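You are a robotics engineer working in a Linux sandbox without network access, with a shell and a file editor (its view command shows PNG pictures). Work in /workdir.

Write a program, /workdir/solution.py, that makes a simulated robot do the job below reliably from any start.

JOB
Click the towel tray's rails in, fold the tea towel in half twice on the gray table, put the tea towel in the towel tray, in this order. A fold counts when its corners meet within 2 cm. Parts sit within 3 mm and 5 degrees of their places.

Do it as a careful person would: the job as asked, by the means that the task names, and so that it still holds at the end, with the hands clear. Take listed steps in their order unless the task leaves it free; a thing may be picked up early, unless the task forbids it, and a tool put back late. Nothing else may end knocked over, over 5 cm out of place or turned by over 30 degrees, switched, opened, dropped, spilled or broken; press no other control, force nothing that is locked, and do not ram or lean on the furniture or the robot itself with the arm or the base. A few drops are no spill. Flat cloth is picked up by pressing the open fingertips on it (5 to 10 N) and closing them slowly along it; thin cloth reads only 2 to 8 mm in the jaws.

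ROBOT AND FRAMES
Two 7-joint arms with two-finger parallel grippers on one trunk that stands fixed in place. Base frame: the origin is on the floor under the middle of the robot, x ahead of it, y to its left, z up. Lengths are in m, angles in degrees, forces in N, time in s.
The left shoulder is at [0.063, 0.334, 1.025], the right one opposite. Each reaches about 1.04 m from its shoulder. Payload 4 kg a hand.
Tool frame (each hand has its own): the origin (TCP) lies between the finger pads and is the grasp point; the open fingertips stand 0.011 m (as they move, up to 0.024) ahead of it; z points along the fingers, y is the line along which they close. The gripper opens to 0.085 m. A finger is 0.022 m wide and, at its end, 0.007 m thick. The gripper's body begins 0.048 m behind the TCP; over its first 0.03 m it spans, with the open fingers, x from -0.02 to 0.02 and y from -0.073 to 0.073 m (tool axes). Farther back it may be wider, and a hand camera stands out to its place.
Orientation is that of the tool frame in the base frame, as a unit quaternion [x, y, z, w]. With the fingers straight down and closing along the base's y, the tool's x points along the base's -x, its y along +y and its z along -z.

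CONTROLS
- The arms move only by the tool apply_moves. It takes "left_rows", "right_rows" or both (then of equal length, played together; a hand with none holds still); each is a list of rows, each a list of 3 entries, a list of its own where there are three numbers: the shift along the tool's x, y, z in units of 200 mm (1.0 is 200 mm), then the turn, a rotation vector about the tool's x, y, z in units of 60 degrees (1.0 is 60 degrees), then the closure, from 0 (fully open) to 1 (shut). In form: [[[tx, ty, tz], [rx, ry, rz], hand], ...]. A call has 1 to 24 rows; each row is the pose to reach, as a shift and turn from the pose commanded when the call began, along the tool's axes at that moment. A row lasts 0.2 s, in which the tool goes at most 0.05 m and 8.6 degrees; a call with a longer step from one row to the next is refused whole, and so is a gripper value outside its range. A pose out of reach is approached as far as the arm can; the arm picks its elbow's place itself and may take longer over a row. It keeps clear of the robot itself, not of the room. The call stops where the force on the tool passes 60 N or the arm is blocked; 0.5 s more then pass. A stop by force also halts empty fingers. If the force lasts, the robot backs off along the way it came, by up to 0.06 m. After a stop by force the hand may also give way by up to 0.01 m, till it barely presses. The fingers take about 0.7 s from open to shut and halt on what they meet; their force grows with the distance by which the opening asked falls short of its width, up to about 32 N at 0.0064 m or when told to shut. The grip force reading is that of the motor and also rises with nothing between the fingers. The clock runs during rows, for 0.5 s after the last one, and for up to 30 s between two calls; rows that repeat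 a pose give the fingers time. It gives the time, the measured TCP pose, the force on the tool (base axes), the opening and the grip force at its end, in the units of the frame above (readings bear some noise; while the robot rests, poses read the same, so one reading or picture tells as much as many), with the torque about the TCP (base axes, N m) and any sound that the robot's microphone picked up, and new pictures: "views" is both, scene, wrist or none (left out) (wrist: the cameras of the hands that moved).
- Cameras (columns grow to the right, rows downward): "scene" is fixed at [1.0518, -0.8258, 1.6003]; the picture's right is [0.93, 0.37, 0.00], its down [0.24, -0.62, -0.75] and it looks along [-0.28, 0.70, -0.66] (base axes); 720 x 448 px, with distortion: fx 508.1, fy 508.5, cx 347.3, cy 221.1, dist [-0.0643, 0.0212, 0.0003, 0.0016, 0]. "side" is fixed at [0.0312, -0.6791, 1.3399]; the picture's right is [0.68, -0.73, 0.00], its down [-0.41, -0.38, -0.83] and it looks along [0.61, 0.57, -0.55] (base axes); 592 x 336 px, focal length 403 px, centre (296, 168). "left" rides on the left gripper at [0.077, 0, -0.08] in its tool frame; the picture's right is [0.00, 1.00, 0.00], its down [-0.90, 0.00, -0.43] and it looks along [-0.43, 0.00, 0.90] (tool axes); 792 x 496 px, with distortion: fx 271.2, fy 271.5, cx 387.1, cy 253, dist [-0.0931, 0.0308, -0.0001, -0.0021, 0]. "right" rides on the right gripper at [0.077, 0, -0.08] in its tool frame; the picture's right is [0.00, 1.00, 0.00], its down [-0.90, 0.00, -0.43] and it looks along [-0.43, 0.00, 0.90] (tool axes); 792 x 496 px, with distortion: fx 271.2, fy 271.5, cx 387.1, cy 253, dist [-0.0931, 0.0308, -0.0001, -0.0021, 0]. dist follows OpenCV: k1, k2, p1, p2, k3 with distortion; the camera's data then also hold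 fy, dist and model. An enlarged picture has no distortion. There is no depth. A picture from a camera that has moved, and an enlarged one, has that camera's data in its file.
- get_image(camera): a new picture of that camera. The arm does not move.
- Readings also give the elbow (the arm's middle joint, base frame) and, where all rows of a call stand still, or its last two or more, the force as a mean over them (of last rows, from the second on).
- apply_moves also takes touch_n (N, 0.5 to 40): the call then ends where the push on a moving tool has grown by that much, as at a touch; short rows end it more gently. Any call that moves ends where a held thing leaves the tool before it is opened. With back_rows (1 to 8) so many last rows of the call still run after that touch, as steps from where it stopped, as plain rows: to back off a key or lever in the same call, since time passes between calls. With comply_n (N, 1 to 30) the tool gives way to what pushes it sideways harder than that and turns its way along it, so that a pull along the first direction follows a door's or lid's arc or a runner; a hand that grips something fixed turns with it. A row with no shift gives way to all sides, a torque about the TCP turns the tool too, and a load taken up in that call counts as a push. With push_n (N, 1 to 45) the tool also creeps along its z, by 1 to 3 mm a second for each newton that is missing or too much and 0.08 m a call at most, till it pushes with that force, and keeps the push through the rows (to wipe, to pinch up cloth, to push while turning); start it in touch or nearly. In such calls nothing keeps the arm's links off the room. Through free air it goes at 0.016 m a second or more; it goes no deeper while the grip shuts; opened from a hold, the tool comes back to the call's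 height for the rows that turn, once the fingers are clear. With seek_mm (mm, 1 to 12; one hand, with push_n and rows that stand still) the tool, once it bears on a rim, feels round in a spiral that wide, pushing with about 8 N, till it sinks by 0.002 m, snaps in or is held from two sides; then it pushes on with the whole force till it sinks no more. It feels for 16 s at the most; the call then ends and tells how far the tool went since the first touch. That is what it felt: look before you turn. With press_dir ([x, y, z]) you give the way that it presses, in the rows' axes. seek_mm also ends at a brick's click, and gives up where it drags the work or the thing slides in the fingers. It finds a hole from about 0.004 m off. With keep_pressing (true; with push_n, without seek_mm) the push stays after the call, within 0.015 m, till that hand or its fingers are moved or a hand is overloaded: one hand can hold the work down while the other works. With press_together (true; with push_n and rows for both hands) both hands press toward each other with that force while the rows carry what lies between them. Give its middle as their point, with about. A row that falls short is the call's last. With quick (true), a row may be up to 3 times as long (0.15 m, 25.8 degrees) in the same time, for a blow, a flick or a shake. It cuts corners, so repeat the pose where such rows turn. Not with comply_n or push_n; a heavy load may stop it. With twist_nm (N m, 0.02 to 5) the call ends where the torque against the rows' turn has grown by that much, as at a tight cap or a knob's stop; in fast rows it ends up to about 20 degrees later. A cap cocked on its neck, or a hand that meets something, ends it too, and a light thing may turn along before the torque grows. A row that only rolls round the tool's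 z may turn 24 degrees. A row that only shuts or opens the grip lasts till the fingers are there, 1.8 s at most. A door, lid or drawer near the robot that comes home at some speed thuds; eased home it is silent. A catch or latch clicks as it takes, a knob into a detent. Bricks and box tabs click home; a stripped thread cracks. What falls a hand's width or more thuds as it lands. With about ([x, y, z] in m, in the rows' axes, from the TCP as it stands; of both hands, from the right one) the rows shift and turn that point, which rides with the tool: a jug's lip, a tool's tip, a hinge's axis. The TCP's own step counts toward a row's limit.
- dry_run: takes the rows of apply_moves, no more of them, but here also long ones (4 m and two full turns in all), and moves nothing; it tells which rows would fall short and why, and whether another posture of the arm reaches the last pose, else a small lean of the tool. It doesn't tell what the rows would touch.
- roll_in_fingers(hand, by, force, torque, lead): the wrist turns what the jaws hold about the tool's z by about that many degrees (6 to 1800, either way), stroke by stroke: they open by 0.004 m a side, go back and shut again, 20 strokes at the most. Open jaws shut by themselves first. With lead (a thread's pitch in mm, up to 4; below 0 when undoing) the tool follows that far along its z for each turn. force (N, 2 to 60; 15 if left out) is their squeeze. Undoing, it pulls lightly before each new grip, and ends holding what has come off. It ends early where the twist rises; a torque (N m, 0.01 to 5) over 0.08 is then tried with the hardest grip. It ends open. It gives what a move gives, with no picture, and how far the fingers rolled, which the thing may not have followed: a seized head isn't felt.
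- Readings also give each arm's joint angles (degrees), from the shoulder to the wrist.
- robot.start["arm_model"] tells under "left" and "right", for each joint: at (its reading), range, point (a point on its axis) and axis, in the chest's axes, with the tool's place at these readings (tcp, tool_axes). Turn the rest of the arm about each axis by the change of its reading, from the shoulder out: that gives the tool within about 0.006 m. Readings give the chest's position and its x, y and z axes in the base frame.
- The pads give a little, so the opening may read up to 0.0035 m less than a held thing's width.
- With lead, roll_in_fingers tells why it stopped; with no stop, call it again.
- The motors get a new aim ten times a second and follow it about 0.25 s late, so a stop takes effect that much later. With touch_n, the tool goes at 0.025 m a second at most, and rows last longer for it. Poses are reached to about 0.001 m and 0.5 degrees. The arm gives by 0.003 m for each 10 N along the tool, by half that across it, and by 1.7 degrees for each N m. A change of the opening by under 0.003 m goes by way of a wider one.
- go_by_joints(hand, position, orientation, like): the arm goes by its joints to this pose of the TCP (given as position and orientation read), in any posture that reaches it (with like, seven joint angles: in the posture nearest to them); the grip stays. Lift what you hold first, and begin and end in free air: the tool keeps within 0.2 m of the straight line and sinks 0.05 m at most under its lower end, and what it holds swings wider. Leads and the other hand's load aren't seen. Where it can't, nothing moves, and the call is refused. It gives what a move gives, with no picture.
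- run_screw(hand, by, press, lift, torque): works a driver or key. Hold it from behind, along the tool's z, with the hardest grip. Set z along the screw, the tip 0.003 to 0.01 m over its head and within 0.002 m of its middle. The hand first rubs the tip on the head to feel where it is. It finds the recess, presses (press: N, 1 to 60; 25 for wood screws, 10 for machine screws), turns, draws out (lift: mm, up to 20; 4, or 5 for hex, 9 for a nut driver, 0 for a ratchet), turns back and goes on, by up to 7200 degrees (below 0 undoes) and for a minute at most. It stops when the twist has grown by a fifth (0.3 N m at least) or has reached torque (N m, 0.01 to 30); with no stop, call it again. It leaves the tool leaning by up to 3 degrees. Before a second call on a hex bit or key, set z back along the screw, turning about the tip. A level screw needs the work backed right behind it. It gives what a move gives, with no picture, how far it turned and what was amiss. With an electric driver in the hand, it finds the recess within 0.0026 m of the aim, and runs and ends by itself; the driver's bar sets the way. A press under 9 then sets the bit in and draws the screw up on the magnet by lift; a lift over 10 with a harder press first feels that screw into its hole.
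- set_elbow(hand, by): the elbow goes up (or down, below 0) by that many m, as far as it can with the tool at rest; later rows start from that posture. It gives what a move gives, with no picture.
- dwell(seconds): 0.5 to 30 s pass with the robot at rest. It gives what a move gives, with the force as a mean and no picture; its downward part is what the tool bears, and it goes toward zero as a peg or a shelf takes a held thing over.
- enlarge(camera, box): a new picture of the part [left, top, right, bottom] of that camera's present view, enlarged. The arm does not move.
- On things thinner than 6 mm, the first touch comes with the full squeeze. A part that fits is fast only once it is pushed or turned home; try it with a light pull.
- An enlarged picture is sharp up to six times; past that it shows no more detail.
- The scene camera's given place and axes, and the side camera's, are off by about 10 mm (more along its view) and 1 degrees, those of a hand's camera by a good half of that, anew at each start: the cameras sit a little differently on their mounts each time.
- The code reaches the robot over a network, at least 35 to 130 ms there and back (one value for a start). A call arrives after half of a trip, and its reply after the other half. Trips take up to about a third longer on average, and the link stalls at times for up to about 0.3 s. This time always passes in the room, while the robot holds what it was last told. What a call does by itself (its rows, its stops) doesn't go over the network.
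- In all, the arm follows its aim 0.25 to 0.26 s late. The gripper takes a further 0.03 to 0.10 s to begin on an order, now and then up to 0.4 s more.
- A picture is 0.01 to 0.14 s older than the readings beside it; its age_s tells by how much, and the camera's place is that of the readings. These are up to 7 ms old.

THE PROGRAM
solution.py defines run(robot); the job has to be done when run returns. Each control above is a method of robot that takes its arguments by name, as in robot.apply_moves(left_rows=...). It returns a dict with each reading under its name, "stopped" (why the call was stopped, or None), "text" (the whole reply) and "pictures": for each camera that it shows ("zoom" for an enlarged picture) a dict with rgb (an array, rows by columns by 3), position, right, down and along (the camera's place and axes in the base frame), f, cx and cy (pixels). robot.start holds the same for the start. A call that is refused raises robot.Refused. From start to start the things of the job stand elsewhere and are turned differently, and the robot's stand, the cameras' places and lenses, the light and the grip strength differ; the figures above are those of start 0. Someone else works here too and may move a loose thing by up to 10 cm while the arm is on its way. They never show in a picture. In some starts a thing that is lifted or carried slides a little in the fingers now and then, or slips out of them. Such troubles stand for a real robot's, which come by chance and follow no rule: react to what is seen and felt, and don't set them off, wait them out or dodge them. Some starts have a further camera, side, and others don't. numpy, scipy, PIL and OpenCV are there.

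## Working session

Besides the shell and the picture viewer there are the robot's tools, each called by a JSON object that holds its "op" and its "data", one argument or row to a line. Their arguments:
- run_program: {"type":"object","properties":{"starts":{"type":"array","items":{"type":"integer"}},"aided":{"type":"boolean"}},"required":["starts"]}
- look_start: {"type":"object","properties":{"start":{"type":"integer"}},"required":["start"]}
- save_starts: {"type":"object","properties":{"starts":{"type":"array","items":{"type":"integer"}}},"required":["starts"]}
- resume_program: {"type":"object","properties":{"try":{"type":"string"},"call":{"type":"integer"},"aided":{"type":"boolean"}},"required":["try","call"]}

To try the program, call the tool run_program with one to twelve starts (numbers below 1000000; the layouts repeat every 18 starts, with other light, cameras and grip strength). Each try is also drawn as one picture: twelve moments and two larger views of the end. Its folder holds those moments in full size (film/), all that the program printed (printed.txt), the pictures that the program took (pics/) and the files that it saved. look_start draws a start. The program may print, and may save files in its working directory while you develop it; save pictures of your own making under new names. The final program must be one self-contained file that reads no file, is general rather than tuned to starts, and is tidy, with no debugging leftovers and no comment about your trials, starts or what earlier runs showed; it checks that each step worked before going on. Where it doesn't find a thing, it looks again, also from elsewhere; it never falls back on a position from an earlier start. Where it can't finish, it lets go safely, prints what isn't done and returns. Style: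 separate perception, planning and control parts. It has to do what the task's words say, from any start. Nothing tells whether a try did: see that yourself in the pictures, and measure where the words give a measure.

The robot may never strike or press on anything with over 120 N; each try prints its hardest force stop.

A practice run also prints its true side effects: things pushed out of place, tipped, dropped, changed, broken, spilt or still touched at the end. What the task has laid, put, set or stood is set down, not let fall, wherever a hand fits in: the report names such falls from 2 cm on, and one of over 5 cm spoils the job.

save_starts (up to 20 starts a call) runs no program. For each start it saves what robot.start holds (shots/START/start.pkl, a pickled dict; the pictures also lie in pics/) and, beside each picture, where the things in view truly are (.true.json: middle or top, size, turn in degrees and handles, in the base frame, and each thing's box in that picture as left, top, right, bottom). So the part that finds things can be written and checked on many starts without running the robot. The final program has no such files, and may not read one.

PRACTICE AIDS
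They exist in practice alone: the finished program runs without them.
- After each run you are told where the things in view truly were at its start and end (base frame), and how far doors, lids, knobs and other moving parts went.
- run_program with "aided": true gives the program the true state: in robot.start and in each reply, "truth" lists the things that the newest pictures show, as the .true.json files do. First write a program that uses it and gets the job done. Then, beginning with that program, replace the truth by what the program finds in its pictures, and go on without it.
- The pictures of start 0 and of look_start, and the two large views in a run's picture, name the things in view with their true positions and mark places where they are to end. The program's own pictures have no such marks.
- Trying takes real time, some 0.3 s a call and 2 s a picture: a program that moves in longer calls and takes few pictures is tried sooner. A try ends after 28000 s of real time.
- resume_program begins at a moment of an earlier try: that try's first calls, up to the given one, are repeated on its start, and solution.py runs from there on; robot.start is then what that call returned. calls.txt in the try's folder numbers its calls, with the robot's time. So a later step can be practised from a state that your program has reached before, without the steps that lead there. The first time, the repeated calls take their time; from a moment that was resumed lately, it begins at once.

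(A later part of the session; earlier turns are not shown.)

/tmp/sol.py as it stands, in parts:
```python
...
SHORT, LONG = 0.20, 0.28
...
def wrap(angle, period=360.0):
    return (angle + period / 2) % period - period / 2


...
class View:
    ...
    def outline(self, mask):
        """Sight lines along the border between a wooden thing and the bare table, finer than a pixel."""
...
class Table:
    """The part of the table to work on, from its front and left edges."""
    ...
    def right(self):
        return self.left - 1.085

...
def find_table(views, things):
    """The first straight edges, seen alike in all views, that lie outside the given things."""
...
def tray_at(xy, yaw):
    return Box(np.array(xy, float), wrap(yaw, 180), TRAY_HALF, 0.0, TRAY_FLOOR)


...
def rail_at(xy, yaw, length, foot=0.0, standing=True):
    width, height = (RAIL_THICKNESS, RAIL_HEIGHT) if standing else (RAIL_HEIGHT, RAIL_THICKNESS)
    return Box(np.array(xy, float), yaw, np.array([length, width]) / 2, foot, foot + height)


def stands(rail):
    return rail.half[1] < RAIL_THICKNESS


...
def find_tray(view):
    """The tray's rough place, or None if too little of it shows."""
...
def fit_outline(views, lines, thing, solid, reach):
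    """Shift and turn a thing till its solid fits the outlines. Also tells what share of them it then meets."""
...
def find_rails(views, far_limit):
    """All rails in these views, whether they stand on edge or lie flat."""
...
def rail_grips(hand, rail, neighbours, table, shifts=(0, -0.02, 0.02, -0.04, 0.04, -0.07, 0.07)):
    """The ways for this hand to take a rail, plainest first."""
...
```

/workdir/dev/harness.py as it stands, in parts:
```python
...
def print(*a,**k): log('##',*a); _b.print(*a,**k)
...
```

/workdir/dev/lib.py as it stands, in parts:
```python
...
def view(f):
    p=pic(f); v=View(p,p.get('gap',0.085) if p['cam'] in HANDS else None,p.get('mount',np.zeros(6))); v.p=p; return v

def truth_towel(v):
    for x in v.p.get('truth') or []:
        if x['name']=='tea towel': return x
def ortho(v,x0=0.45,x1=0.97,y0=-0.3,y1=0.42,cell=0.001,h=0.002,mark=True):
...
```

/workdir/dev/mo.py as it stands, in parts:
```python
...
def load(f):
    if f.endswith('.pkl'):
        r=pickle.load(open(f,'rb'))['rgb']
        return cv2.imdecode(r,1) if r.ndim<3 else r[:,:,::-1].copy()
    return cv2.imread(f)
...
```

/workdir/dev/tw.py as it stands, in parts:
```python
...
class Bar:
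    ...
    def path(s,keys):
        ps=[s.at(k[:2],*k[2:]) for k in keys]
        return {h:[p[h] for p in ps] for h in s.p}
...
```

View /workdir/v/m.png

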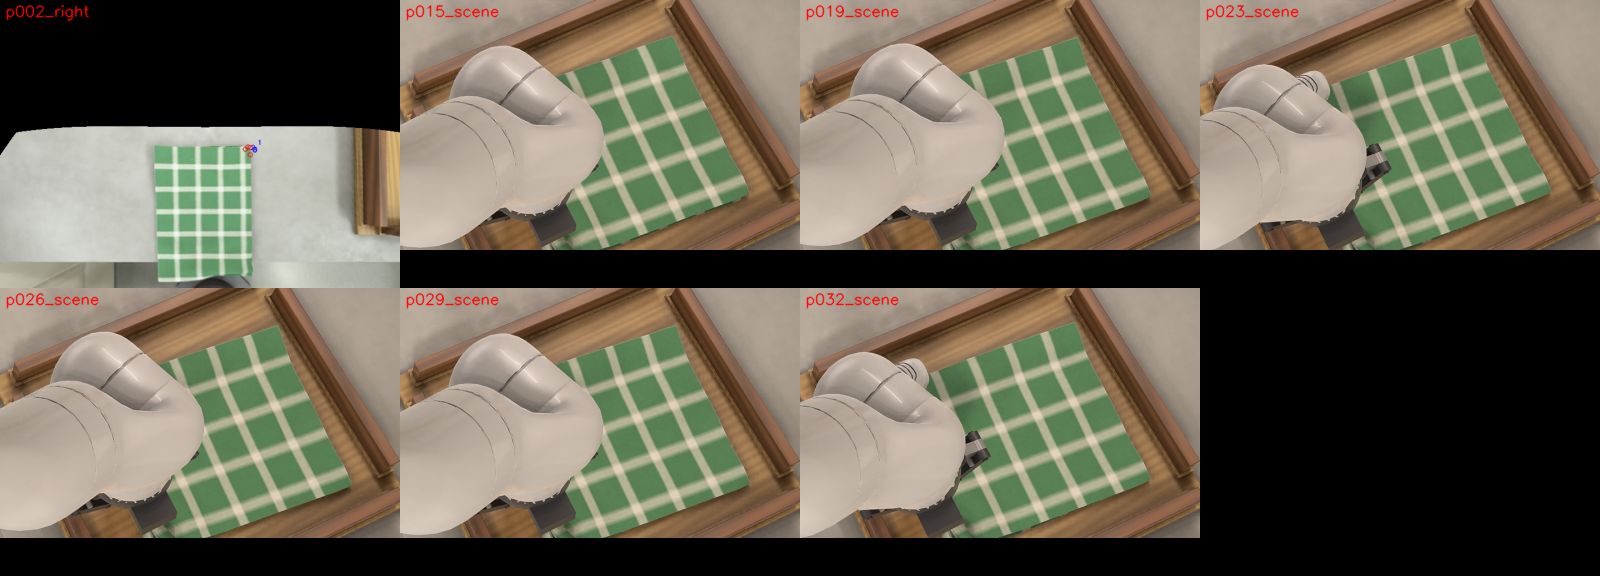

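```bash
cd /workdir && for r in 010_start3 010_start6 008_start3; do echo $r; ./lg $r "." 260 | grep -B3 -A2 "left the\|leaves\|slipped\|stopped" | grep -v get_image | cut -c1-230 | head -34; done; grep -l "not where" runs/*/log.txt; cat runs/00[89]*/printed.txt | grep -v "^ " | sort | uniq -c
```

```text
010_start3
54 t=109/122  R [0.5592,-0.4516,0.8023] F[0.2,0.6,0.3] g0.0121 
55 t=110/124  R [0.559,-0.4517,0.8033] F[0.3,0.6,0.0] g0.0121 
56 t=111/125  R [0.56,-0.4513,0.8029] F[0.0,-0.1,-0.6] g0.0121 
57 t=113/128 {'touch_n': 3} R [0.5603,-0.4512,0.7927] F[0.0,0.3,-0.5] g0.0121 ["stopped in row 8 (right hand): the force on the tool changed by as much as was asked; the commanded pose now lies on the row's line,as far along as t"
touch [ 1.0693 -0.0344  5.7   ]
58 t=116/132 {'push_n': 16,'seek_mm': 4} R [0.5603,-0.4513,0.7873] F[-0.4,0.4,-0.8] g0.0121 ['the right tool went since the first touch: [-0.0003,-0.0008,-0.0025]','heard: snap','stopped in row 6 (right hand): it sank and bears ag
pressed [ 1.0693 -0.1344  0.3   ]
59 t=117/134  R [0.5603,-0.4513,0.7873] F[-1.1,-0.5,-0.2] g0.0121 
--
93 t=174/202  L [0.591,0.1212,0.803] F[0.3,-0.9,-0.2] g0.0118 
94 t=175/204  L [0.5915,0.1202,0.8031] F[-0.2,0.5,-0.9] g0.0118 
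95 t=176/205  L [0.5915,0.1203,0.803] F[0.1,-1.0,-0.6] g0.0118 
96 t=179/209 {'touch_n': 4} L [0.591,0.1201,0.7772] F[0.2,-0.4,-0.4] g0.0118 ["stopped in row 9 (left hand): the force on the tool changed by as much as was asked; the commanded pose now lies on the row's line,as far along as th"]
97 t=180/211  L [0.591,0.1201,0.7773] F[-0.5,-0.2,1.6] g0.0342 
98 t=181/211  L [0.5908,0.1199,0.8225] F[1.0,-0.1,-1.0] g0.0342 
--
116 t=219/258  R [0.7515,-0.4525,0.8002] F[-0.3,-0.1,-0.3] g0.012 
117 t=220/259  R [0.7513,-0.4512,0.8035] F[1.4,-0.4,-0.3] g0.012 
118 t=221/260  R [0.7524,-0.4511,0.8034] F[0.0,-0.4,-0.9] g0.012 
119 t=223/264 {'touch_n': 3} R [0.7529,-0.4505,0.7927] F[0.6,0.2,1.0] g0.012 ["stopped in row 9 (right hand): the force on the tool changed by as much as was asked; the commanded pose now lies on the row's line,as far along as t"]
touch [0.9065 0.8535 5.7   ]
120 t=229/274 {'push_n': 16,'seek_mm': 4} R [0.7478,-0.4524,0.7867] F[1.7,-0.3,-0.3] g0.012 ['the right tool went since the first touch: [-0.0054,-0.0021,-0.0062]','heard: snap','stopped in row 6 (right hand): it sank and bears ag
pressed [-4.1935 -1.0465 -0.3   ]
121 t=229/275  R [0.7478,-0.4524,0.7867] F[0.4,0.4,0.5] g0.012 
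--
136 t=252/298  L [0.6795,0.3475,0.7778] F[-0.7,-0.3,0.6] g0.0343 
137 t=253/299  L [0.6784,0.3484,0.7787] F[0.2,0.4,-0.1] g0.0343 
138 t=256/301  L [0.6784,0.3483,0.7785] F[0.0,0.6,0.1] g0.0121 
139 t=258/306  L [0.6206,0.1885,0.8039] F[-1.0,-0.6,-1.0] g0.0 ['stopped in row 12 (left hand): the held thing left the tool; the commanded pose is now the measured one']
## Rails: stopped in row 12 (left hand): the held thing left the tool; the commanded pose is now the measured one; looking again.
140 t=259/306  L [0.6211,0.1889,0.8042] F[0.6,0.7,-0.1] g0.0162 
141 t=263/309  L [0.5216,0.3307,1.0509] F[0.5,0.4,-1.1] g0.0162 
--
166 t=302/356  L [0.6473,0.2723,0.7644] F[0.4,0.3,0.1] g0.0566 
010_start6
54 t=115/129  R [0.5591,-0.3509,0.8013] F[0.5,0.0,-1.0] g0.0119 
55 t=116/131  R [0.56,-0.3499,0.8038] F[0.2,0.1,-0.6] g0.0119 
56 t=117/132  R [0.5595,-0.3494,0.8035] F[0.4,-0.4,-0.4] g0.0119 
57 t=120/136 {'touch_n': 3} R [0.5598,-0.35,0.7875] F[0.2,-0.4,-1.3] g0.0119 ['heard: snap',"stopped in row 9 (right hand): the force on the tool changed by as much as was asked; the commanded pose now lies on the row's line,as fa
touch [ 0.2168 -0.1793  0.5   ]
pressed [ 0.2168 -0.1793  0.5   ]
--
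92 t=182/212  L [0.5595,0.0808,0.8045] F[-0.2,-0.1,-0.6] g0.012 
93 t=183/213  L [0.5612,0.0799,0.803] F[0.1,-0.3,-0.7] g0.012 
94 t=184/215  L [0.5612,0.08,0.8028] F[0.2,0.3,-0.2] g0.012 
95 t=186/218 {'touch_n': 4} L [0.5606,0.0804,0.7822] F[-0.2,-0.5,0.7] g0.012 ["stopped in row 8 (left hand): the force on the tool changed by as much as was asked; the commanded pose now lies on the row's line,as far along as th"]
96 t=188/221  L [0.5605,0.0804,0.7822] F[-0.5,0.4,0.2] g0.0339 
97 t=189/222  L [0.5604,0.0803,0.8283] F[-0.4,0.6,-0.7] g0.0339 
--
110 t=212/252  R [0.561,0.0817,0.7783] F[0.1,-0.3,-0.6] g0.034 
111 t=213/253  R [0.5603,0.0815,0.7776] F[0.2,0.6,-0.1] g0.034 
112 t=214/254  R [0.5614,0.0811,0.7777] F[0.3,0.0,0.4] g0.012 
113 t=217/259  R [0.6343,-0.0779,0.8595] F[1.0,-2.2,0.8] g0.0 ['heard: thud','stopped in row 12 (right hand): the held thing left the tool; the commanded pose is now the measured one']
## Rails: stopped in row 12 (right hand): the held thing left the tool; the commanded pose is now the measured one; looking again.
114 t=219/261  R [0.6321,-0.0737,0.8593] F[0.1,0.6,-0.4] g0.0158 
115 t=222/264  R [0.5203,-0.4475,1.0481] F[1.1,-0.2,0.4] g0.0158 
--
145 t=276/327  R [0.7588,-0.3489,0.8046] F[0.6,0.4,-0.6] g0.012 
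146 t=277/328  R [0.7603,-0.3481,0.803] F[0.0,-0.1,-1.5] g0.012 
147 t=278/330  R [0.7605,-0.3481,0.8027] F[-0.8,-0.2,-0.2] g0.012 
148 t=280/334 {'touch_n': 3} R [0.7615,-0.3475,0.7924] F[0.7,-1.3,0.5] g0.012 ["stopped in row 8 (right hand): the force on the tool changed by as much as was asked; the commanded pose now lies on the row's line,as far along as t"
touch [0.8204 0.7742 5.4   ]
149 t=290/351 {'push_n': 16,'seek_mm': 4} R [0.7557,-0.3462,0.7859] F[0.1,-0.7,-0.2] g0.012 ['the right tool went since the first touch: [-0.0058,0.0012,-0.0064]','heard: snap','stopped in row 6 (right hand): it sank and bears aga
pressed [-4.9796  2.0742 -1.1   ]
150 t=290/353  R [0.7557,-0.3462,0.7859] F[0.9,0.0,-0.5] g0.012 
--
169 t=324/402  L [0.5607,0.0801,0.8033] F[0.5,-0.2,-0.3] g0.0124 
170 t=326/405  L [0.5607,0.0798,0.8031] F[-0.2,-0.3,-1.0] g0.0124 
171 t=327/407  L [0.5606,0.0799,0.8028] F[-0.4,0.2,-0.8] g0.0124 
008_start3
      1 [0.6476 0.4754 0.8978] [-0.6 -1.4  0.2] [-0.01, 0.01, 0.01] 0.46
      1 [0.6485 0.575  0.8998] [-0.5 -1.1  0.2] [-0.02, 0.01, 0.02] 0.56
      1 [0.6487 0.575  0.8994] [-0.5  0.8  0.7] [0.01, 0.0, -0.03] 0.56
      1 [0.6488 0.525  0.8994] [-0.4  0.   0.1] [-0.03, 0.02, 0.01] 0.51
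      1 left 8.2 [0.58, 0.3, 1.0202] [4.3, 14.4, 0.0, 100.3, 2.9, 40.4, -6.1]
      1 left 8.3 [0.5796, 0.3002, 1.0198] [5.5, 14.4, 1.9, 100.3, 1.5, 40.4, -4.6]
      1 left 8.4 [0.5801, 0.3003, 1.0201] [6.7, 14.5, 3.1, 100.2, 1.6, 40.6, -4.9]
      1 left 8.5 [0.5798, 0.2998, 1.0198] [6.9, 14.3, 3.3, 100.7, 1.4, 40.0, -5.1]
      1 left 8.5 [0.5802, 0.2998, 1.0199] [2.5, 14.6, -2.1, 100.1, 3.5, 40.5, -6.3]
      1 left 9.3 [0.5799, 0.3001, 1.0203] [6.2, 14.2, 2.6, 100.6, 1.6, 40.0, -4.7]
      1 right 16.1 [0.58, -0.33, 1.0198] [-0.5, 14.5, -0.4, 100.3, 0.1, 40.4, 0.2]
      1 right 16.2 [0.58, -0.33, 1.0202] [0.5, 14.3, 0.8, 100.6, -0.4, 40.1, 0.5]
      1 right 16.3 [0.5798, -0.33, 1.0199] [-0.7, 14.3, -0.6, 100.5, 0.0, 40.2, 0.1]
      1 right 16.3 [0.5801, -0.3292, 1.0199] [-1.8, 14.4, -2.3, 100.3, 1.2, 40.4, -1.0]
      1 right 16.4 [0.5801, -0.3302, 1.02] [-1.0, 14.2, -1.0, 100.7, 0.4, 39.9, -0.3]
      1 right 17.3 [0.5799, -0.3298, 1.0204] [0.5, 14.3, 0.8, 100.5, -0.5, 40.3, 0.5]
      1 t=17.6 real=11 left p=[0.6484 0.3996 0.9723] err=[-0.7 -0.4 -0. ] aerr=[-0.2 -0.3 -0. ] F=[0.3, -0.2, 1.0] T=[-0.01, 0.06, 0.02] gap=0.0852 gf=0.1 J=[-8.0, 31.3, 0.1, 79.8, -3.0, 53.8, 9.6] stop=None
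      1 t=17.6 real=11 right p=[ 0.6417 -0.352   0.9412] err=[ 0.5 -2.  -0.2] aerr=[ 0.3 -0.2  0. ] F=[-0.8, 1.5, 0.0] T=[-0.01, 0.01, 0.01] gap=0.085 gf=0.0 J=[-2.9, 31.7, -0.2, 85.3, -1.2, 47.8, 3.5] stop=None
      1 t=17.7 real=14 left p=[0.6489 0.401  0.972 ] err=[-0.2  1.  -0.3] aerr=[-0.2 -0.1 -0.1] F=[0.1, -0.2, 0.2] T=[-0.03, 0.02, 0.02] gap=0.0852 gf=0.1 J=[-8.4, 31.5, -0.3, 79.4, -2.7, 54.2, 9.6] stop=None
      1 t=17.7 real=14 right p=[ 0.6418 -0.4516  0.9409] err=[ 0.6 -1.6 -0.5] aerr=[ 0.4 -0.1  0.2] F=[-0.5, -0.3, 0.9] T=[-0.03, 0.02, 0.01] gap=0.0853 gf=0.1 J=[-14.2, 33.6, -0.2, 82.0, -5.2, 50.0, 17.0] stop=None
      1 t=17.8 real=10 left p=[0.6472 0.3997 0.9698] err=[-1.9 -0.3 -2.5] aerr=[-0.2 -0.2  0.6] F=[-0.4, 0.8, -0.2] T=[0.02, 0.04, -0.01] gap=0.0853 gf=0.1 J=[-7.9, 31.3, 0.2, 80.2, -2.8, 53.4, 8.9] stop=None
      1 t=17.8 real=10 left p=[0.6514 0.3986 0.9739] err=[ 2.3 -1.4  1.6] aerr=[0.2 0.1 0.1] F=[1.3, 0.0, -0.6] T=[0.01, 0.06, 0.03] gap=0.0851 gf=0.0 J=[-6.5, 31.8, 2.0, 78.6, -3.5, 54.9, 9.5] stop=None
      1 t=17.8 real=10 right p=[ 0.6409 -0.399   0.9399] err=[-0.3  1.  -1.5] aerr=[-0.4 -0.1  0.1] F=[-0.3, 0.0, 0.4] T=[0.01, 0.03, 0.0] gap=0.0852 gf=0.1 J=[-7.9, 32.3, -0.1, 84.6, -2.2, 48.2, 9.1] stop=None
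      1 t=17.8 real=10 right p=[ 0.6411 -0.3493  0.9403] err=[-0.1  0.7 -1.1] aerr=[ 0.1 -0.1  0.1] F=[0.4, -0.3, -0.9] T=[0.01, -0.02, 0.01] gap=0.0852 gf=0.1 J=[-1.8, 31.7, 1.0, 85.4, -1.8, 47.8, 3.7] stop=None
      1 t=17.9 real=11 left p=[0.649  0.3999 0.9726] err=[-0.1 -0.1  0.3] aerr=[-0.3  0.1 -0.4] F=[-0.4, 0.2, 1.1] T=[0.02, -0.02, 0.01] gap=0.0853 gf=0.1 J=[-7.9, 31.6, 0.5, 79.1, -3.4, 54.7, 10.2] stop=None
      1 t=17.9 real=11 right p=[ 0.6404 -0.3489  0.9399] err=[-0.8  1.1 -1.5] aerr=[0.2 0.1 0.4] F=[0.6, -1.0, 0.5] T=[0.03, -0.02, -0.01] gap=0.0851 gf=0.0 J=[-3.0, 31.8, -0.8, 85.3, -0.6, 48.0, 3.0] stop=None
      1 t=18.7 real=11 left p=[0.6471 0.4014 0.9723] err=[-2.   1.4 -0. ] aerr=[-0.3  0.2 -0. ] F=[-0.7, -0.4, 0.0] T=[0.03, 0.03, 0.01] gap=0.0852 gf=0.0 J=[-8.4, 31.5, 0.1, 79.5, -3.1, 54.5, 9.9] stop=None
      1 t=18.7 real=11 right p=[ 0.6409 -0.351   0.9408] err=[-0.3 -1.  -0.6] aerr=[ 0.1 -0.3  0. ] F=[-0.5, 0.0, -0.1] T=[-0.02, 0.01, 0.02] gap=0.0852 gf=0.0 J=[-2.0, 31.5, 0.9, 85.8, -1.8, 47.4, 3.8] stop=None
      1 t=21.0 real=16 left p=[0.6483 0.3009 0.9736] err=[-0.8  0.9  1.3] aerr=[-0.1  0.2 -0.1] F=[0.2, -0.6, 0.0] T=[0.03, 0.01, 0.03] gap=0.0852 gf=0.1 J=[3.8, 30.9, 1.3, 80.1, -0.1, 54.2, -2.7] stop=None
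      1 t=21.0 real=16 right p=[ 0.6973 -0.2933  0.9057] err=[-1.2  0.   0.6] aerr=[ 0.   0.1 -0.3] F=[0.4, -0.1, 0.8] T=[0.02, -0.01, 0.0] gap=0.085 gf=0.2 J=[20.8, 51.4, 28.9, 57.0, -11.2, 72.0, -89.6] stop=None
      1 t=21.0 real=19 left p=[0.6483 0.2969 0.9732] err=[-0.8 -3.1  0.9] aerr=[ 0.1 -0.1  0. ] F=[0.8, -0.6, -0.2] T=[-0.01, -0.01, 0.02] gap=0.0852 gf=0.1 J=[4.4, 30.8, 1.2, 80.4, 0.6, 53.7, -3.8] stop=None
      1 t=21.0 real=19 right p=[ 0.6984 -0.3932  0.9049] err=[-0.1  0.1 -0.2] aerr=[-0.6 -0.1 -0.3] F=[0.1, -0.1, 0.1] T=[0.02, 0.02, -0.02] gap=0.0853 gf=0.2 J=[13.2, 50.6, 30.9, 59.7, -13.0, 68.7, -79.6] stop=None
      1 t=21.1 real=15 left p=[0.651  0.301  0.9713] err=[ 1.9  1.  -1. ] aerr=[ 0.  -0.2 -0.2] F=[1.1, 0.6, -0.2] T=[0.01, 0.0, 0.0] gap=0.0853 gf=0.1 J=[3.9, 31.2, 1.2, 80.2, 0.2, 53.4, -2.7] stop=None
      1 t=21.1 real=15 right p=[ 0.7002 -0.3431  0.9066] err=[1.7 0.2 1.5] aerr=[-0.1  0.2 -0.2] F=[-1.1, -0.2, 0.0] T=[0.0, -0.04, 0.01] gap=0.0852 gf=0.1 J=[16.5, 51.0, 29.3, 57.9, -11.8, 70.8, -84.6] stop=None
      1 t=21.4 real=15 left p=[0.6503 0.3    0.9704] err=[ 1.2  0.  -1.9] aerr=[0.2 0.2 0.1] F=[0.3, -0.4, -0.9] T=[0.03, 0.0, 0.01] gap=0.0853 gf=0.0 J=[4.7, 31.4, 2.1, 79.9, -0.1, 54.0, -3.1] stop=None
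      1 t=21.4 real=15 right p=[ 0.698  -0.2948  0.9063] err=[-0.5 -1.5  1.2] aerr=[-0.2  0.3 -0. ] F=[-1.2, 0.3, 0.1] T=[0.04, -0.04, 0.02] gap=0.0851 gf=0.0 J=[20.3, 51.5, 28.2, 56.6, -10.7, 72.3, -89.6] stop=None
      1 t=21.5 real=15 left p=[0.6477 0.3013 0.9711] err=[-1.4  1.3 -1.2] aerr=[-0.1 -0.2 -0.1] F=[0.2, 0.2, 0.3] T=[-0.01, -0.03, -0.05] gap=0.0851 gf=0.0 J=[4.6, 30.7, 2.6, 81.1, -1.0, 53.0, -2.0] stop=None
      1 t=21.5 real=15 right p=[ 0.6986 -0.2946  0.9061] err=[ 0.1 -1.3  1. ] aerr=[ 0.   0.2 -0.4] F=[-0.6, -0.5, 0.1] T=[-0.01, 0.01, 0.01] gap=0.0852 gf=0.1 J=[20.9, 51.8, 29.7, 56.5, -12.0, 72.5, -89.2] stop=None
      1 t=22.1 real=15 left p=[0.6499 0.2999 0.9711] err=[ 0.8 -0.1 -1.2] aerr=[0.2 0.2 0. ] F=[0.3, 0.1, 0.9] T=[-0.02, -0.03, -0.01] gap=0.0852 gf=0.1 J=[4.3, 31.3, 1.6, 80.0, 0.3, 53.9, -3.3] stop=None
      1 t=22.1 real=15 right p=[ 0.6986 -0.292   0.9055] err=[0.1 1.3 0.4] aerr=[-0.4  0.1  0.1] F=[-0.4, -0.8, 0.3] T=[0.04, 0.02, 0.01] gap=0.0852 gf=0.0 J=[21.4, 51.8, 29.8, 56.7, -11.7, 72.2, -89.2] stop=None
      1 t=27.2 real=25 left p=[0.6496 0.15   0.9722] err=[ 0.5  0.  -0.1] aerr=[ 0.2 -0.1  0. ] F=[-1.0, 0.9, -0.9] T=[0.01, 0.0, -0.03] gap=0.0852 gf=0.0 J=[21.0, 35.0, 2.8, 73.2, 4.0, 57.7, -20.7] stop=None
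      1 t=27.2 real=25 right p=[ 0.6985 -0.5056  0.905 ] err=[ 0.   1.1 -0.1] aerr=[-0.   0.4  0.3] F=[0.3, 0.9, -0.2] T=[-0.04, 0.0, -0.02] gap=0.0853 gf=0.2 J=[-28.5, 58.9, -25.1, 41.3, 9.5, 81.9, 104.0] stop=None
      1 t=27.3 real=20 left p=[0.6478 0.1502 0.9714] err=[-1.3  0.2 -0.9] aerr=[0.2 0.2 0. ] F=[0.0, 0.2, 0.2] T=[0.01, -0.03, 0.02] gap=0.0853 gf=0.2 J=[21.1, 35.0, 3.0, 73.3, 3.8, 57.9, -20.6] stop=None
      1 t=27.3 real=20 right p=[ 0.6977 -0.4563  0.9046] err=[-0.8  0.4 -0.5] aerr=[-0.5  0.1  0.1] F=[-0.1, -0.4, 0.6] T=[0.0, -0.03, 0.01] gap=0.0852 gf=0.1 J=[-26.3, 56.0, -27.1, 48.6, 11.1, 76.9, 98.4] stop=None
      1 t=27.4 real=22 left p=[0.6503 0.1492 0.9711] err=[ 1.2 -0.8 -1.2] aerr=[ 0.2 -0.1  0. ] F=[0.6, 1.0, -0.2] T=[-0.06, 0.04, -0.02] gap=0.0852 gf=0.0 J=[21.2, 35.2, 3.1, 73.0, 3.8, 57.8, -20.5] stop=None
      1 t=27.4 real=22 right p=[ 0.6985 -0.4072  0.9061] err=[ 0.  -0.5  1. ] aerr=[0.2 0.2 0.1] F=[-0.1, 0.1, -0.4] T=[0.0, 0.03, -0.02] gap=0.085 gf=0.0 J=[-23.5, 54.4, -28.5, 52.5, 11.4, 74.3, 93.7] stop=None
      1 t=27.8 real=21 left p=[0.649  0.1513 0.9723] err=[-0.1  1.3 -0. ] aerr=[-0.2  0.1  0.1] F=[-0.3, 0.3, -0.3] T=[0.01, -0.05, -0.01] gap=0.0853 gf=0.1 J=[21.0, 34.8, 3.4, 73.6, 3.1, 57.4, -19.8] stop=None
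      1 t=27.8 real=21 right p=[ 0.6978 -0.4073  0.9035] err=[-0.7 -0.6 -1.6] aerr=[ 0.  -0.  -0.1] F=[1.2, 0.0, 0.1] T=[-0.01, 0.0, -0.02] gap=0.0851 gf=0.0 J=[-23.7, 54.2, -28.9, 53.3, 12.0, 73.4, 93.2] stop=None
      1 t=28.1 real=22 left p=[0.6488 0.1501 0.9729] err=[-0.3  0.1  0.6] aerr=[-0.2 -0.1 -0. ] F=[0.1, -0.6, 0.1] T=[-0.04, 0.05, 0.01] gap=0.0851 gf=0.1 J=[21.6, 34.7, 4.3, 73.6, 2.5, 57.4, -19.5] stop=None
      1 t=28.1 real=22 right p=[ 0.6982 -0.4063  0.905 ] err=[-0.3  0.4 -0.1] aerr=[0.2 0.1 0.1] F=[-0.9, 0.8, -0.7] T=[0.03, -0.01, 0.0] gap=0.0852 gf=0.1 J=[-23.2, 54.1, -27.7, 52.8, 10.8, 74.0, 94.0] stop=None
      1 t=28.4 real=21 left p=[0.65   0.1495 0.972 ] err=[ 0.9 -0.5 -0.3] aerr=[-0.2 -0.1 -0.1] F=[0.6, 0.6, -0.1] T=[-0.02, 0.03, 0.0] gap=0.0852 gf=0.1 J=[20.8, 35.0, 2.8, 73.2, 3.4, 57.6, -20.0] stop=None
      1 t=28.4 real=21 right p=[ 0.6982 -0.4065  0.9041] err=[-0.3  0.2 -1. ] aerr=[-0.2  0.1 -0.1] F=[0.3, 1.2, 0.3] T=[-0.06, 0.03, 0.01] gap=0.0852 gf=0.0 J=[-23.0, 54.1, -27.6, 53.0, 11.0, 73.7, 93.6] stop=None
      1 t=30.4 real=30 left p=[0.6505 0.0477 0.9724] err=[ 1.4 -2.3  0.1] aerr=[-0.1  0.4  0.2] F=[0.1, 0.1, -1.1] T=[-0.06, -0.04, -0.04] gap=0.0852 gf=0.1 J=[30.4, 41.3, 3.6, 61.4, 4.9, 64.5, -29.7] stop=None
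      1 t=30.4 real=30 right p=[ 0.5656 -0.4506  0.864 ] err=[ 0.5 -0.6 -0.4] aerr=[-0.1 -0.2 -0.1] F=[-0.5, 0.1, 0.3] T=[0.02, -0.01, 0.05] gap=0.0853 gf=0.1 J=[-60.3, 45.9, -54.2, 130.6, -30.2, -29.8, 63.1] stop=None
      1 t=30.7 real=27 left p=[0.648  0.0505 0.9739] err=[-1.1  0.5  1.6] aerr=[-0.3  0.2 -0. ] F=[-0.3, 0.3, -0.3] T=[-0.03, 0.01, 0.02] gap=0.0852 gf=0.0 J=[30.4, 40.5, 3.8, 62.6, 4.6, 63.7, -29.4] stop=None
      1 t=30.7 real=27 right p=[ 0.5649 -0.3486  0.8628] err=[-0.2  1.4 -1.6] aerr=[ 0.  -0.  -0.1] F=[-0.6, -0.8, 0.2] T=[-0.01, -0.01, 0.01] gap=0.085 gf=0.0 J=[-33.8, 38.4, -41.1, 135.2, -29.0, -37.5, 40.9] stop=None
      1 t=30.8 real=25 left p=[0.6493 0.0513 0.973 ] err=[0.2 1.3 0.7] aerr=[-0.2 -0.1  0.1] F=[-0.1, -0.8, -0.6] T=[0.01, 0.0, 0.01] gap=0.0853 gf=0.0 J=[30.2, 40.6, 3.7, 62.7, 4.7, 63.4, -29.5] stop=None
      1 t=30.8 real=25 right p=[ 0.5663 -0.3993  0.8648] err=[1.2 0.7 0.4] aerr=[ 0.1 -0.2 -0.1] F=[0.6, 0.7, -0.9] T=[-0.02, -0.03, 0.01] gap=0.0852 gf=0.0 J=[-48.5, 41.9, -48.6, 133.3, -28.1, -33.9, 51.2] stop=None
      1 t=31.2 real=25 left p=[0.6499 0.0511 0.9732] err=[0.8 1.1 0.9] aerr=[-0.2  0.1  0.1] F=[0.1, 0.1, -0.6] T=[0.0, 0.03, 0.03] gap=0.0853 gf=0.1 J=[30.6, 40.6, 4.4, 62.6, 4.4, 63.5, -29.1] stop=None
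      1 t=31.2 real=25 right p=[ 0.5655 -0.3507  0.8652] err=[ 0.4 -0.7  0.8] aerr=[-0.  -0.   0.4] F=[-0.5, 0.8, -0.3] T=[-0.01, 0.01, 0.04] gap=0.0851 gf=0.1 J=[-34.6, 38.0, -41.1, 134.8, -28.6, -36.3, 41.4] stop=None
      1 t=31.6 real=25 left p=[0.6489 0.048  0.9727] err=[-0.2 -2.   0.4] aerr=[0.2 0.1 0.4] F=[0.1, 0.2, -0.3] T=[-0.04, 0.01, -0.02] gap=0.0851 gf=0.1 J=[31.5, 41.0, 5.4, 62.1, 3.9, 64.1, -29.5] stop=None
      1 t=31.6 real=25 right p=[ 0.5654 -0.3514  0.8651] err=[ 0.3 -1.4  0.7] aerr=[-0.3  0.2 -0.2] F=[0.2, -0.5, 0.6] T=[-0.01, 0.02, -0.01] gap=0.0852 gf=0.2 J=[-33.3, 37.3, -39.8, 134.7, -28.9, -35.8, 40.6] stop=None
      1 t=31.8 real=25 left p=[0.6504 0.0477 0.9725] err=[ 1.3 -2.3  0.2] aerr=[-0.2  0.1  0.1] F=[-0.7, 0.4, 0.6] T=[-0.03, -0.04, 0.01] gap=0.0852 gf=0.0 J=[30.7, 41.0, 4.0, 61.9, 4.7, 63.8, -29.6] stop=None
      1 t=31.8 real=25 right p=[ 0.5631 -0.351   0.8641] err=[-2.  -1.  -0.3] aerr=[ 0.3 -0.  -0.2] F=[-0.7, 1.3, 0.1] T=[-0.03, 0.02, -0.01] gap=0.0852 gf=0.0 J=[-34.6, 38.0, -41.2, 135.3, -28.6, -36.8, 40.7] stop=None
      1 t=33.8 real=34 right p=[ 0.4019 -0.5541  1.0461] err=[ 1.9 -4.1 -3.9] aerr=[ 0.2 -0.2  0.1] F=[0.2, 0.5, 0.0] T=[0.02, 0.03, 0.0] gap=0.0853 gf=0.0 J=[-37.4, 6.2, 4.0, 102.1, -12.1, 60.9, 16.2] stop=None
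      1 t=34.4 real=29 right p=[ 0.4016 -0.5534  1.0514] err=[ 1.6 -3.4  1.4] aerr=[0.2 0.3 0.4] F=[0.0, 0.1, -0.1] T=[0.0, 0.03, 0.01] gap=0.0852 gf=0.0 J=[-32.4, 6.0, 9.3, 101.1, -12.3, 62.5, 16.6] stop=None
      1 t=34.5 real=32 right p=[ 0.3985 -0.5467  1.051 ] err=[-1.5  3.3  1. ] aerr=[-0.1  0.  -0. ] F=[-0.3, -0.5, -0.4] T=[0.0, -0.02, -0.04] gap=0.085 gf=0.0 J=[-22.6, 4.7, 19.2, 102.9, -12.9, 61.7, 16.6] stop=None
      1 t=34.7 real=29 right p=[ 0.4009 -0.5486  1.0505] err=[0.9 1.4 0.5] aerr=[-0.2 -0.1  0.3] F=[0.3, -0.4, -0.4] T=[0.01, 0.03, -0.01] gap=0.0852 gf=0.0 J=[-28.4, 5.2, 12.9, 102.4, -12.5, 61.6, 16.3] stop=None
      1 t=35.0 real=30 right p=[ 0.4    -0.5495  1.0515] err=[0.  0.5 1.5] aerr=[ 0.  0. -0.] F=[1.2, -0.5, -0.2] T=[0.01, 0.03, 0.04] gap=0.0851 gf=0.1 J=[-27.7, 5.2, 14.0, 102.2, -12.7, 62.0, 16.5] stop=None
      1 t=35.5 real=30 right p=[ 0.3986 -0.5482  1.0501] err=[-1.4  1.8  0.1] aerr=[ 0.  -0.3  0.4] F=[-0.5, 0.9, 0.3] T=[-0.02, 0.01, 0.0] gap=0.0852 gf=0.1 J=[-24.2, 5.0, 18.0, 102.8, -13.4, 61.8, 17.6] stop=None
      1 t=37.3 real=37 left p=[ 0.6671 -0.311   0.9181] err=[-1.9 11.7  2.1] aerr=[-0.3 -0.   1.5] F=[0.0, 0.5, 0.6] T=[-0.02, 0.01, 0.0] gap=0.0852 gf=0.1 J=[40.8, 78.2, -25.1, 2.1, 8.7, 68.4, 48.5] stop=None
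      1 t=37.8 real=34 left p=[ 0.6714 -0.2269  0.9158] err=[ 2.4 -4.2 -0.2] aerr=[0.  0.1 0.1] F=[-0.4, -0.5, 0.6] T=[0.07, 0.01, 0.02] gap=0.0852 gf=0.0 J=[26.4, 63.8, -31.7, 39.6, 11.1, 50.3, 51.1] stop=None
      1 t=38.1 real=32 left p=[ 0.6703 -0.2227  0.9153] err=[ 1.3 -0.  -0.7] aerr=[ 0.2 -0.1  0.1] F=[0.4, -0.1, 0.4] T=[-0.01, 0.02, 0.0] gap=0.0852 gf=0.1 J=[25.8, 63.3, -31.9, 41.3, 11.1, 49.4, 51.2] stop=None
      1 t=38.2 real=32 left p=[ 0.669  -0.2218  0.9156] err=[ 0.   0.9 -0.4] aerr=[ 0.5 -0.1 -0.1] F=[0.0, -0.6, 1.1] T=[-0.01, 0.01, 0.0] gap=0.0853 gf=0.1 J=[26.0, 63.0, -31.4, 41.4, 10.9, 49.6, 51.3] stop=None
      1 t=38.4 real=32 left p=[ 0.6687 -0.2687  0.9166] err=[-0.3  4.   0.6] aerr=[-0.1 -0.1  0. ] F=[0.0, 0.0, -0.6] T=[-0.03, -0.01, -0.01] gap=0.0853 gf=0.2 J=[32.2, 68.2, -29.8, 28.3, 10.8, 55.3, 49.8] stop=None
      1 t=38.7 real=33 left p=[ 0.6673 -0.2221  0.9155] err=[-1.7  0.6 -0.5] aerr=[ 0.1 -0.  -0.2] F=[-0.3, 1.1, 0.6] T=[0.01, 0.02, 0.02] gap=0.0851 gf=0.1 J=[25.7, 62.7, -31.2, 42.4, 10.1, 48.7, 51.7] stop=None
      1 t=40.4 real=41 left p=[ 0.6025 -0.3392  0.9256] err=[-1.8 -2.7  2.4] aerr=[ 0.1 -0.   0. ] F=[0.3, -0.7, 0.4] T=[-0.02, -0.03, -0.01] gap=0.0852 gf=0.1 J=[53.4, 58.5, 6.5, 46.6, -7.3, 35.2, -47.6] stop=None
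      1 t=40.8 real=38 left p=[ 0.605  -0.2354  0.9212] err=[ 0.7  1.1 -2. ] aerr=[-0.5 -0.3 -0. ] F=[-0.3, -0.2, 0.5] T=[0.0, 0.0, 0.01] gap=0.0852 gf=0.1 J=[45.1, 47.4, 1.2, 71.7, -12.7, 20.9, -34.4] stop=None
      1 t=41.1 real=35 left p=[ 0.6037 -0.235   0.9231] err=[-0.6  1.5 -0.1] aerr=[-0.1 -0.  -0. ] F=[0.2, -0.7, 0.8] T=[-0.02, 0.0, -0.01] gap=0.0852 gf=0.1 J=[45.3, 47.3, 1.4, 71.3, -12.1, 21.9, -35.1] stop=None
      1 t=41.3 real=35 left p=[ 0.6031 -0.2361  0.9229] err=[-1.2  0.4 -0.3] aerr=[-0.4  0.   0.1] F=[-0.1, -0.2, 0.5] T=[-0.04, 0.01, -0.02] gap=0.0853 gf=0.1 J=[45.6, 47.3, 1.8, 71.4, -12.9, 21.6, -34.9] stop=None
      1 t=41.9 real=36 left p=[ 0.606  -0.2351  0.9239] err=[1.7 1.4 0.7] aerr=[-0.2  0.  -0.2] F=[-1.0, -0.1, -0.3] T=[0.0, 0.05, -0.01] gap=0.0851 gf=0.1 J=[45.4, 47.4, 1.9, 70.8, -13.5, 22.3, -33.9] stop=None
      1 t=42.3 real=35 left p=[ 0.6041 -0.2897  0.92  ] err=[-0.2 -3.2 -3.2] aerr=[-0.   0.  -0.3] F=[0.3, 0.8, 0.2] T=[0.0, -0.02, 0.0] gap=0.0853 gf=0.0 J=[49.2, 52.9, 2.5, 59.9, -6.9, 27.4, -43.1] stop=Nonesed: can't read /workdir/runs/008_start3/log.txt: No such file or directory
```

```bash
cd /workdir && cat > dev/layouts.py <<'E'
import sys; sys.path.insert(0,'/workdir/dev')
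from lib import *
import json
def layout(s):
    things={}
    for f in glob.glob(f'/workdir/shots/{s}/pics/*.true.json'):
        tr=json.load(open(f)); tr=tr if isinstance(tr,list) else tr.get('things',tr)
        for x in tr: things[(x['name'],str(x.get('centre') or x.get('top')))]=x
    return list(things.values())
if __name__=='__main__':
    print([x for x in layout(4) if x['name'] in('short rail','towel tray leaflet','towel tray')][:4])
E
python dev/layouts.py | cut -c1-900; ./lg 010_start4 "##" | head -3
```

```text
[{'name': 'short rail', 'centre': [0.65, 0.546, 0.757], 'size': [0.2, 0.012, 0.034], 'yaw': -9.0, 'tilt': 0, 'foot_top_z': [0.74, 0.774], 'box': [490, 196, 562, 333]}, {'name': 'short rail', 'centre': [0.636, -0.14, 0.757], 'size': [0.2, 0.012, 0.034], 'yaw': -147.0, 'tilt': 0, 'foot_top_z': [0.74, 0.774], 'box': [-37, 204, 109, 319]}, {'name': 'towel tray', 'top': [0.71, -0.35, 0.749], 'size': [0.228, 0.28], 'yaw': -90.0}, {'name': 'towel tray', 'centre': [0.71, -0.35, 0.747], 'size': [0.27, 0.32, 0.015], 'yaw': -90.0, 'tilt': 0, 'foot_top_z': [0.74, 0.755], 'box': [-43, 247, 74, 383]}]
## Rails: no hand can get at a rail; looking again.
## Rails: no hand can get at a rail; looking again.
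## Rails: no hand can get at a rail; looking again.
```

```bash
cd /workdir && cat > dev/layouts.py <<'E'
import sys; sys.path.insert(0,'/workdir/dev')
from lib import *
import json
def layout(s):
    things={}
    for f in glob.glob(f'/workdir/shots/{s}/pics/*.true.json'):
        tr=json.load(open(f)); tr=tr if isinstance(tr,list) else tr.get('things',tr)
        for x in tr: things[(x['name'],str(x.get('centre') or x.get('top')))]=x
    T=list(things.values())
    tr=[x for x in T if x['name']=='towel tray'][0]; tray=tray_at((tr.get('centre') or tr['top'])[:2],tr['yaw']+90)
    rails=[rail_at(x['centre'][:2],wrap(x['yaw'],180),x['size'][0]) for x in T if 'rail' in x['name']]
    tw=[x for x in T if x['name']=='tea towel'][0]
    return tray,rails,Table(0.496,tray.xy[1]+0.917),tw
if __name__=='__main__':
    for s in range(18):
        tray,rails,table,tw=layout(s); out=[]
        for L in (SHORT,SHORT,LONG,LONG):
            c=[r for r in rails if abs(r.length-L)<1e-6]
            if not c: out.append('?'); continue
            r=min(c,key=lambda r:r.xy[1]); rails=[o for o in rails if o is not r]
            h='right' if r.xy[1]<0 else 'left'; g=rail_grips(h,r,rails,table)
            out.append(f"({r.xy[0]:.2f},{r.xy[1]:.2f},{r.yaw:.0f})"+(f"{h[0]} s{g[0].shift*100:.0f} l{g[0].lean} r{g[0].roll} o{g[0].opening*1000:.0f}".replace(' s0 l0 r0 o34','') if g else 'NONE'))
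        print(s,'wall %.2f'%table.wall,' | '.join(out))
E
python dev/layouts.py; python - <<'E'
import sys; sys.path.insert(0,'/workdir/dev')
from lib import *
fs=sorted(glob.glob('/workdir/runs/010_start4/p*.pkl'))
print([f[-13:-4] for f in fs[:18]])
vs=[view(f) for f in fs[10:15]]
r=find_rails(vs,0.93); print([(x.xy,round(x.yaw),x.length,stands(x)) for x in r]); print(find_table(vs,r+[tray_at([.71,-.35],0)]))
E
```

```text
0 wall 0.60 (0.69,-0.14,24)r | (0.77,0.37,4)l | ? | ?
1 wall 0.50 (0.77,-0.22,22)r s0 l10 r0 o34 | (0.71,0.17,-15)l | ? | ?
2 wall 0.50 (0.71,-0.21,-22)r | (0.69,0.33,-10)l | ? | ?
3 wall 0.50 (0.66,-0.14,-12)r | (0.65,0.17,-29)l | ? | ?
4 wall 0.60 (0.64,-0.14,33)r | (0.65,0.55,-9)l s0 l0 r20 o40 | ? | ?
5 wall 0.60 (0.73,-0.11,-35)r | (0.74,0.32,42)l | ? | ?
6 wall 0.60 (0.71,-0.13,-5)r | (0.66,0.51,3)l | ? | ?
7 wall 0.50 (0.76,-0.23,-6)r | (0.65,0.32,6)l | ? | ?
8 wall 0.50 (0.74,-0.21,-23)r | (0.73,0.21,9)l | ? | ?
9 wall 0.50 (0.77,-0.29,0)r | (0.65,0.19,19)l | ? | ?
10 wall 0.60 (0.76,-0.17,-5)r s0 l10 r0 o34 | (0.76,0.39,0)l s0 l0 r0 o20 | ? | ?
11 wall 0.50 (0.73,-0.24,-22)r | (0.66,0.26,-11)l | ? | ?
12 wall 0.55 (0.66,-0.10,61)r | (0.75,0.25,-13)l | ? | ?
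13 wall 0.60 (0.65,-0.08,-56)r | (0.66,0.38,8)l | ? | ?
14 wall 0.60 (0.73,-0.12,-34)r | (0.66,0.29,26)l | ? | ?
15 wall 0.55 (0.72,-0.18,30)r | (0.66,0.22,-24)l | ? | ?
16 wall 0.60 (0.71,-0.06,-12)r | (0.70,0.33,3)l | ? | ?
17 wall 0.60 (0.72,-0.12,24)r | (0.62,0.35,12)l | ? | ?
['004_scene', '006_right', '008_right', '010_right', '012_right', '014_right', '016_right', 'p019_left', 'p021_left', 'p023_left', '026_right', '028_right', 'p031_left', 'p033_left', 'p035_left', '038_right', '040_right', '042_right']
[(array([0.662, 0.304]), 0, np.float64(0.28), np.True_), (array([0.662, 0.439]), 26, np.float64(0.28), np.True_), (array([ 0.636, -0.139]), 33, np.float64(0.2), np.True_), (array([0.649, 0.546]), -9, np.float64(0.2), np.True_), (array([0.65 , 0.559]), -9, np.float64(0.2), np.False_)]
Table(front=np.float64(0.496), left=np.float64(0.5680000000000001))
```

```bash
cd /workdir && sed -i 's/abs(r.length-L)<1e-6/abs(r.length-L)<0.02/' dev/layouts.py && python dev/layouts.py | cut -d'|' -f3- | tr '\n' ';'; echo; python - <<'E'
import sys; sys.path.insert(0,'/workdir/dev')
from lib import *
from layouts import *
print([x['size'] for x in layout(4) if 'rail' in x['name']])
for run in ('010_start3','010_start6','010_start0'):
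  for f in sorted(glob.glob(f'/workdir/runs/{run}/p*right.pkl'))[6:]:
    v=view(f); t=[x for x in v.p['truth'] if x['name']=='towel tray' and 'centre' in x]
    if not t or abs(v.origin[1]-t[0]['centre'][1])>0.03: continue
    r=find_tray(v); tr,q=fit_outline([v],[v.outline(v.light_wood)],r,tray_solid,0.03)
    print(f[-22:-10],t[0]['centre'][:2],t[0]['yaw'],np.round((tr.xy-t[0]['centre'][:2])*1000,1),round(tr.yaw,1),round(q,2))
E
```

```text
 ? | ?; ? | ?; ? | ?; ? | ?; ? | ?; ? | ?; ? | ?; ? | ?; ? | ?; ? | ?; ? | ?; ? | ?; ? | ?; ? | ?; ? | ?; ? | ?; ? | ?; ? | ?;Traceback (most recent call last):
  File "<stdin>", line 4, in <module>
TypeError: 'Box' object is not subscriptable
```

```bash
cd /workdir && sed -i "s/wrap(x\['yaw'\],180),x\['size'\]\[0\])/wrap(x['yaw']+90*(x['size'][0]<0.1),180),max(x['size']))/" dev/layouts.py && python dev/layouts.py | cut -d'|' -f3- | tr '\n' ';'; echo; python - <<'E'
import sys; sys.path.insert(0,'/workdir/dev')
from lib import *
for run in ('010_start3','010_start6'):
  for f in sorted(glob.glob(f'/workdir/runs/{run}/p*right.pkl'))[6:]:
    v=view(f); t=[x for x in v.p['truth'] if x['name']=='towel tray' and 'centre' in x]
    if not t or abs(v.origin[1]-t[0]['centre'][1])>0.03: continue
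    r=find_tray(v); tr,q=fit_outline([v],[v.outline(v.light_wood)],r,tray_solid,0.03)
    print(f[-16:-10],t[0]['centre'][:2],t[0]['yaw'],np.round((tr.xy-t[0]['centre'][:2])*1000,1),round(tr.yaw,1),round(q,2))
E
```

```text
 (0.77,0.30,8)l | (0.65,0.44,-7)l; (0.68,0.36,11)l | (0.75,0.42,1)l; (0.70,0.22,-1)l | (0.68,0.41,-6)l; (0.68,0.35,14)l | (0.65,0.45,-2)l s0 l0 r20 o40; (0.66,0.30,0)l | (0.66,0.44,26)l; (0.64,0.45,-9)l | (0.74,0.51,1)l; (0.69,0.35,-4)l | (0.74,0.47,-4)l; (0.66,0.26,1)l | (0.69,0.40,12)l; (0.73,0.30,-13)l | (0.66,0.40,-6)l; (0.66,0.34,-5)l | (0.73,0.42,-14)l; (0.68,0.32,5)l | (0.75,0.42,-1)l; (0.69,0.14,3)l | (0.76,0.39,-15)l; (0.66,0.32,-10)l | (0.66,0.39,5)l; (0.74,0.33,3)l | (0.75,0.43,4)l; (0.74,0.44,5)l | (0.70,0.51,-2)l; (0.76,0.35,5)l | (0.68,0.44,-10)l; (0.71,0.29,2)l | (0.71,0.48,-13)l; (0.71,0.26,10)l | (0.66,0.47,-13)l;
3/p026 [0.71, -0.45] -90.0 [ 0.2 -1.1] -0.1 1.0
3/p038 [0.71, -0.45] -90.0 [ 0.2 -1.4] -0.1 1.0
3/p040 [0.71, -0.45] -90.0 [ 0.2 -1.4] -0.1 1.0
3/p063 [0.71, -0.451] -90.0 [ 0.9 -0.9] -0.0 1.0
3/p101 [0.601, -0.45] -90.0 [-0.  -1.2] -0.0 1.0
3/p125 [0.597, -0.451] -90.0 [ 0.9 -1. ] -0.3 1.0
3/p143 [0.597, -0.451] -90.0 [ 0.9 -1.2] -0.3 1.0
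3/p155 [0.597, -0.451] -90.0 [ 0.9 -1.3] -0.3 1.0
3/p173 [0.597, -0.451] -90.0 [ 1.  -1.1] -0.3 1.0
3/p185 [0.597, -0.451] -90.0 [ 1.  -1.2] -0.3 1.0
3/p208 [0.597, -0.451] -90.0 [ 1.1 -1.2] -0.3 1.0
3/p225 [0.597, -0.451] -90.0 [ 1. -1.] -0.3 1.0
3/p237 [0.597, -0.451] -90.0 [ 1.1 -1. ] -0.3 1.0
3/p260 [0.597, -0.451] -90.0 [ 1.1 -1.1] -0.3 1.0
3/p276 [0.597, -0.451] -90.0 [ 1.1 -1.3] -0.3 1.0
3/p288 [0.597, -0.451] -90.0 [ 1.2 -1. ] -0.3 1.0
3/p311 [0.597, -0.451] -90.0 [ 1.1 -0.8] -0.3 1.0
3/p327 [0.597, -0.451] -90.0 [ 0.9 -1. ] -0.3 1.0
3/p339 [0.597, -0.451] -90.0 [ 1.2 -0.9] -0.3 1.0
3/p357 [0.597, -0.451] -90.0 [ 1.  -0.9] -0.3 1.0
3/p369 [0.597, -0.451] -90.0 [ 1.1 -1.1] -0.3 1.0
3/p374 [0.597, -0.451] -90.0 [ 1.1 -0.9] -0.3 1.0
3/p386 [0.597, -0.451] -90.0 [ 1.1 -1. ] -0.3 1.0
3/p391 [0.597, -0.451] -90.0 [ 0.7 -1. ] -0.3 1.0
6/p026 [0.71, -0.35] -90.0 [0.4 0.4] -0.0 1.0
6/p038 [0.71, -0.35] -90.0 [0.8 0.2] 0.0 1.0
6/p040 [0.71, -0.35] -90.0 [0.6 0.1] -0.0 1.0
6/p062 [0.71, -0.35] -90.0 [0.5 0.8] -0.1 1.0
6/p100 [0.609, -0.349] -90.0 [0.5 0.2] 0.2 1.0
6/p117 [0.609, -0.349] -90.0 [0.6 0.2] 0.2 1.0
6/p129 [0.609, -0.349] -90.0 [0.7 0.2] 0.2 1.0
6/p131 [0.609, -0.349] -90.0 [0.7 0.2] 0.2 1.0
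6/p154 [0.606, -0.348] -89.0 [0.5 0.3] 0.5 1.0
6/p177 [0.606, -0.348] -89.0 [0.6 0.4] 0.5 1.0
6/p201 [0.606, -0.348] -89.0 [ 1.1 -0.1] 0.7 1.0
6/p224 [0.606, -0.348] -89.0 [ 0.8 -0.3] 0.7 1.0
6/p263 [0.708, -0.351] -89.0 [1.2 0.6] 0.9 1.0
```

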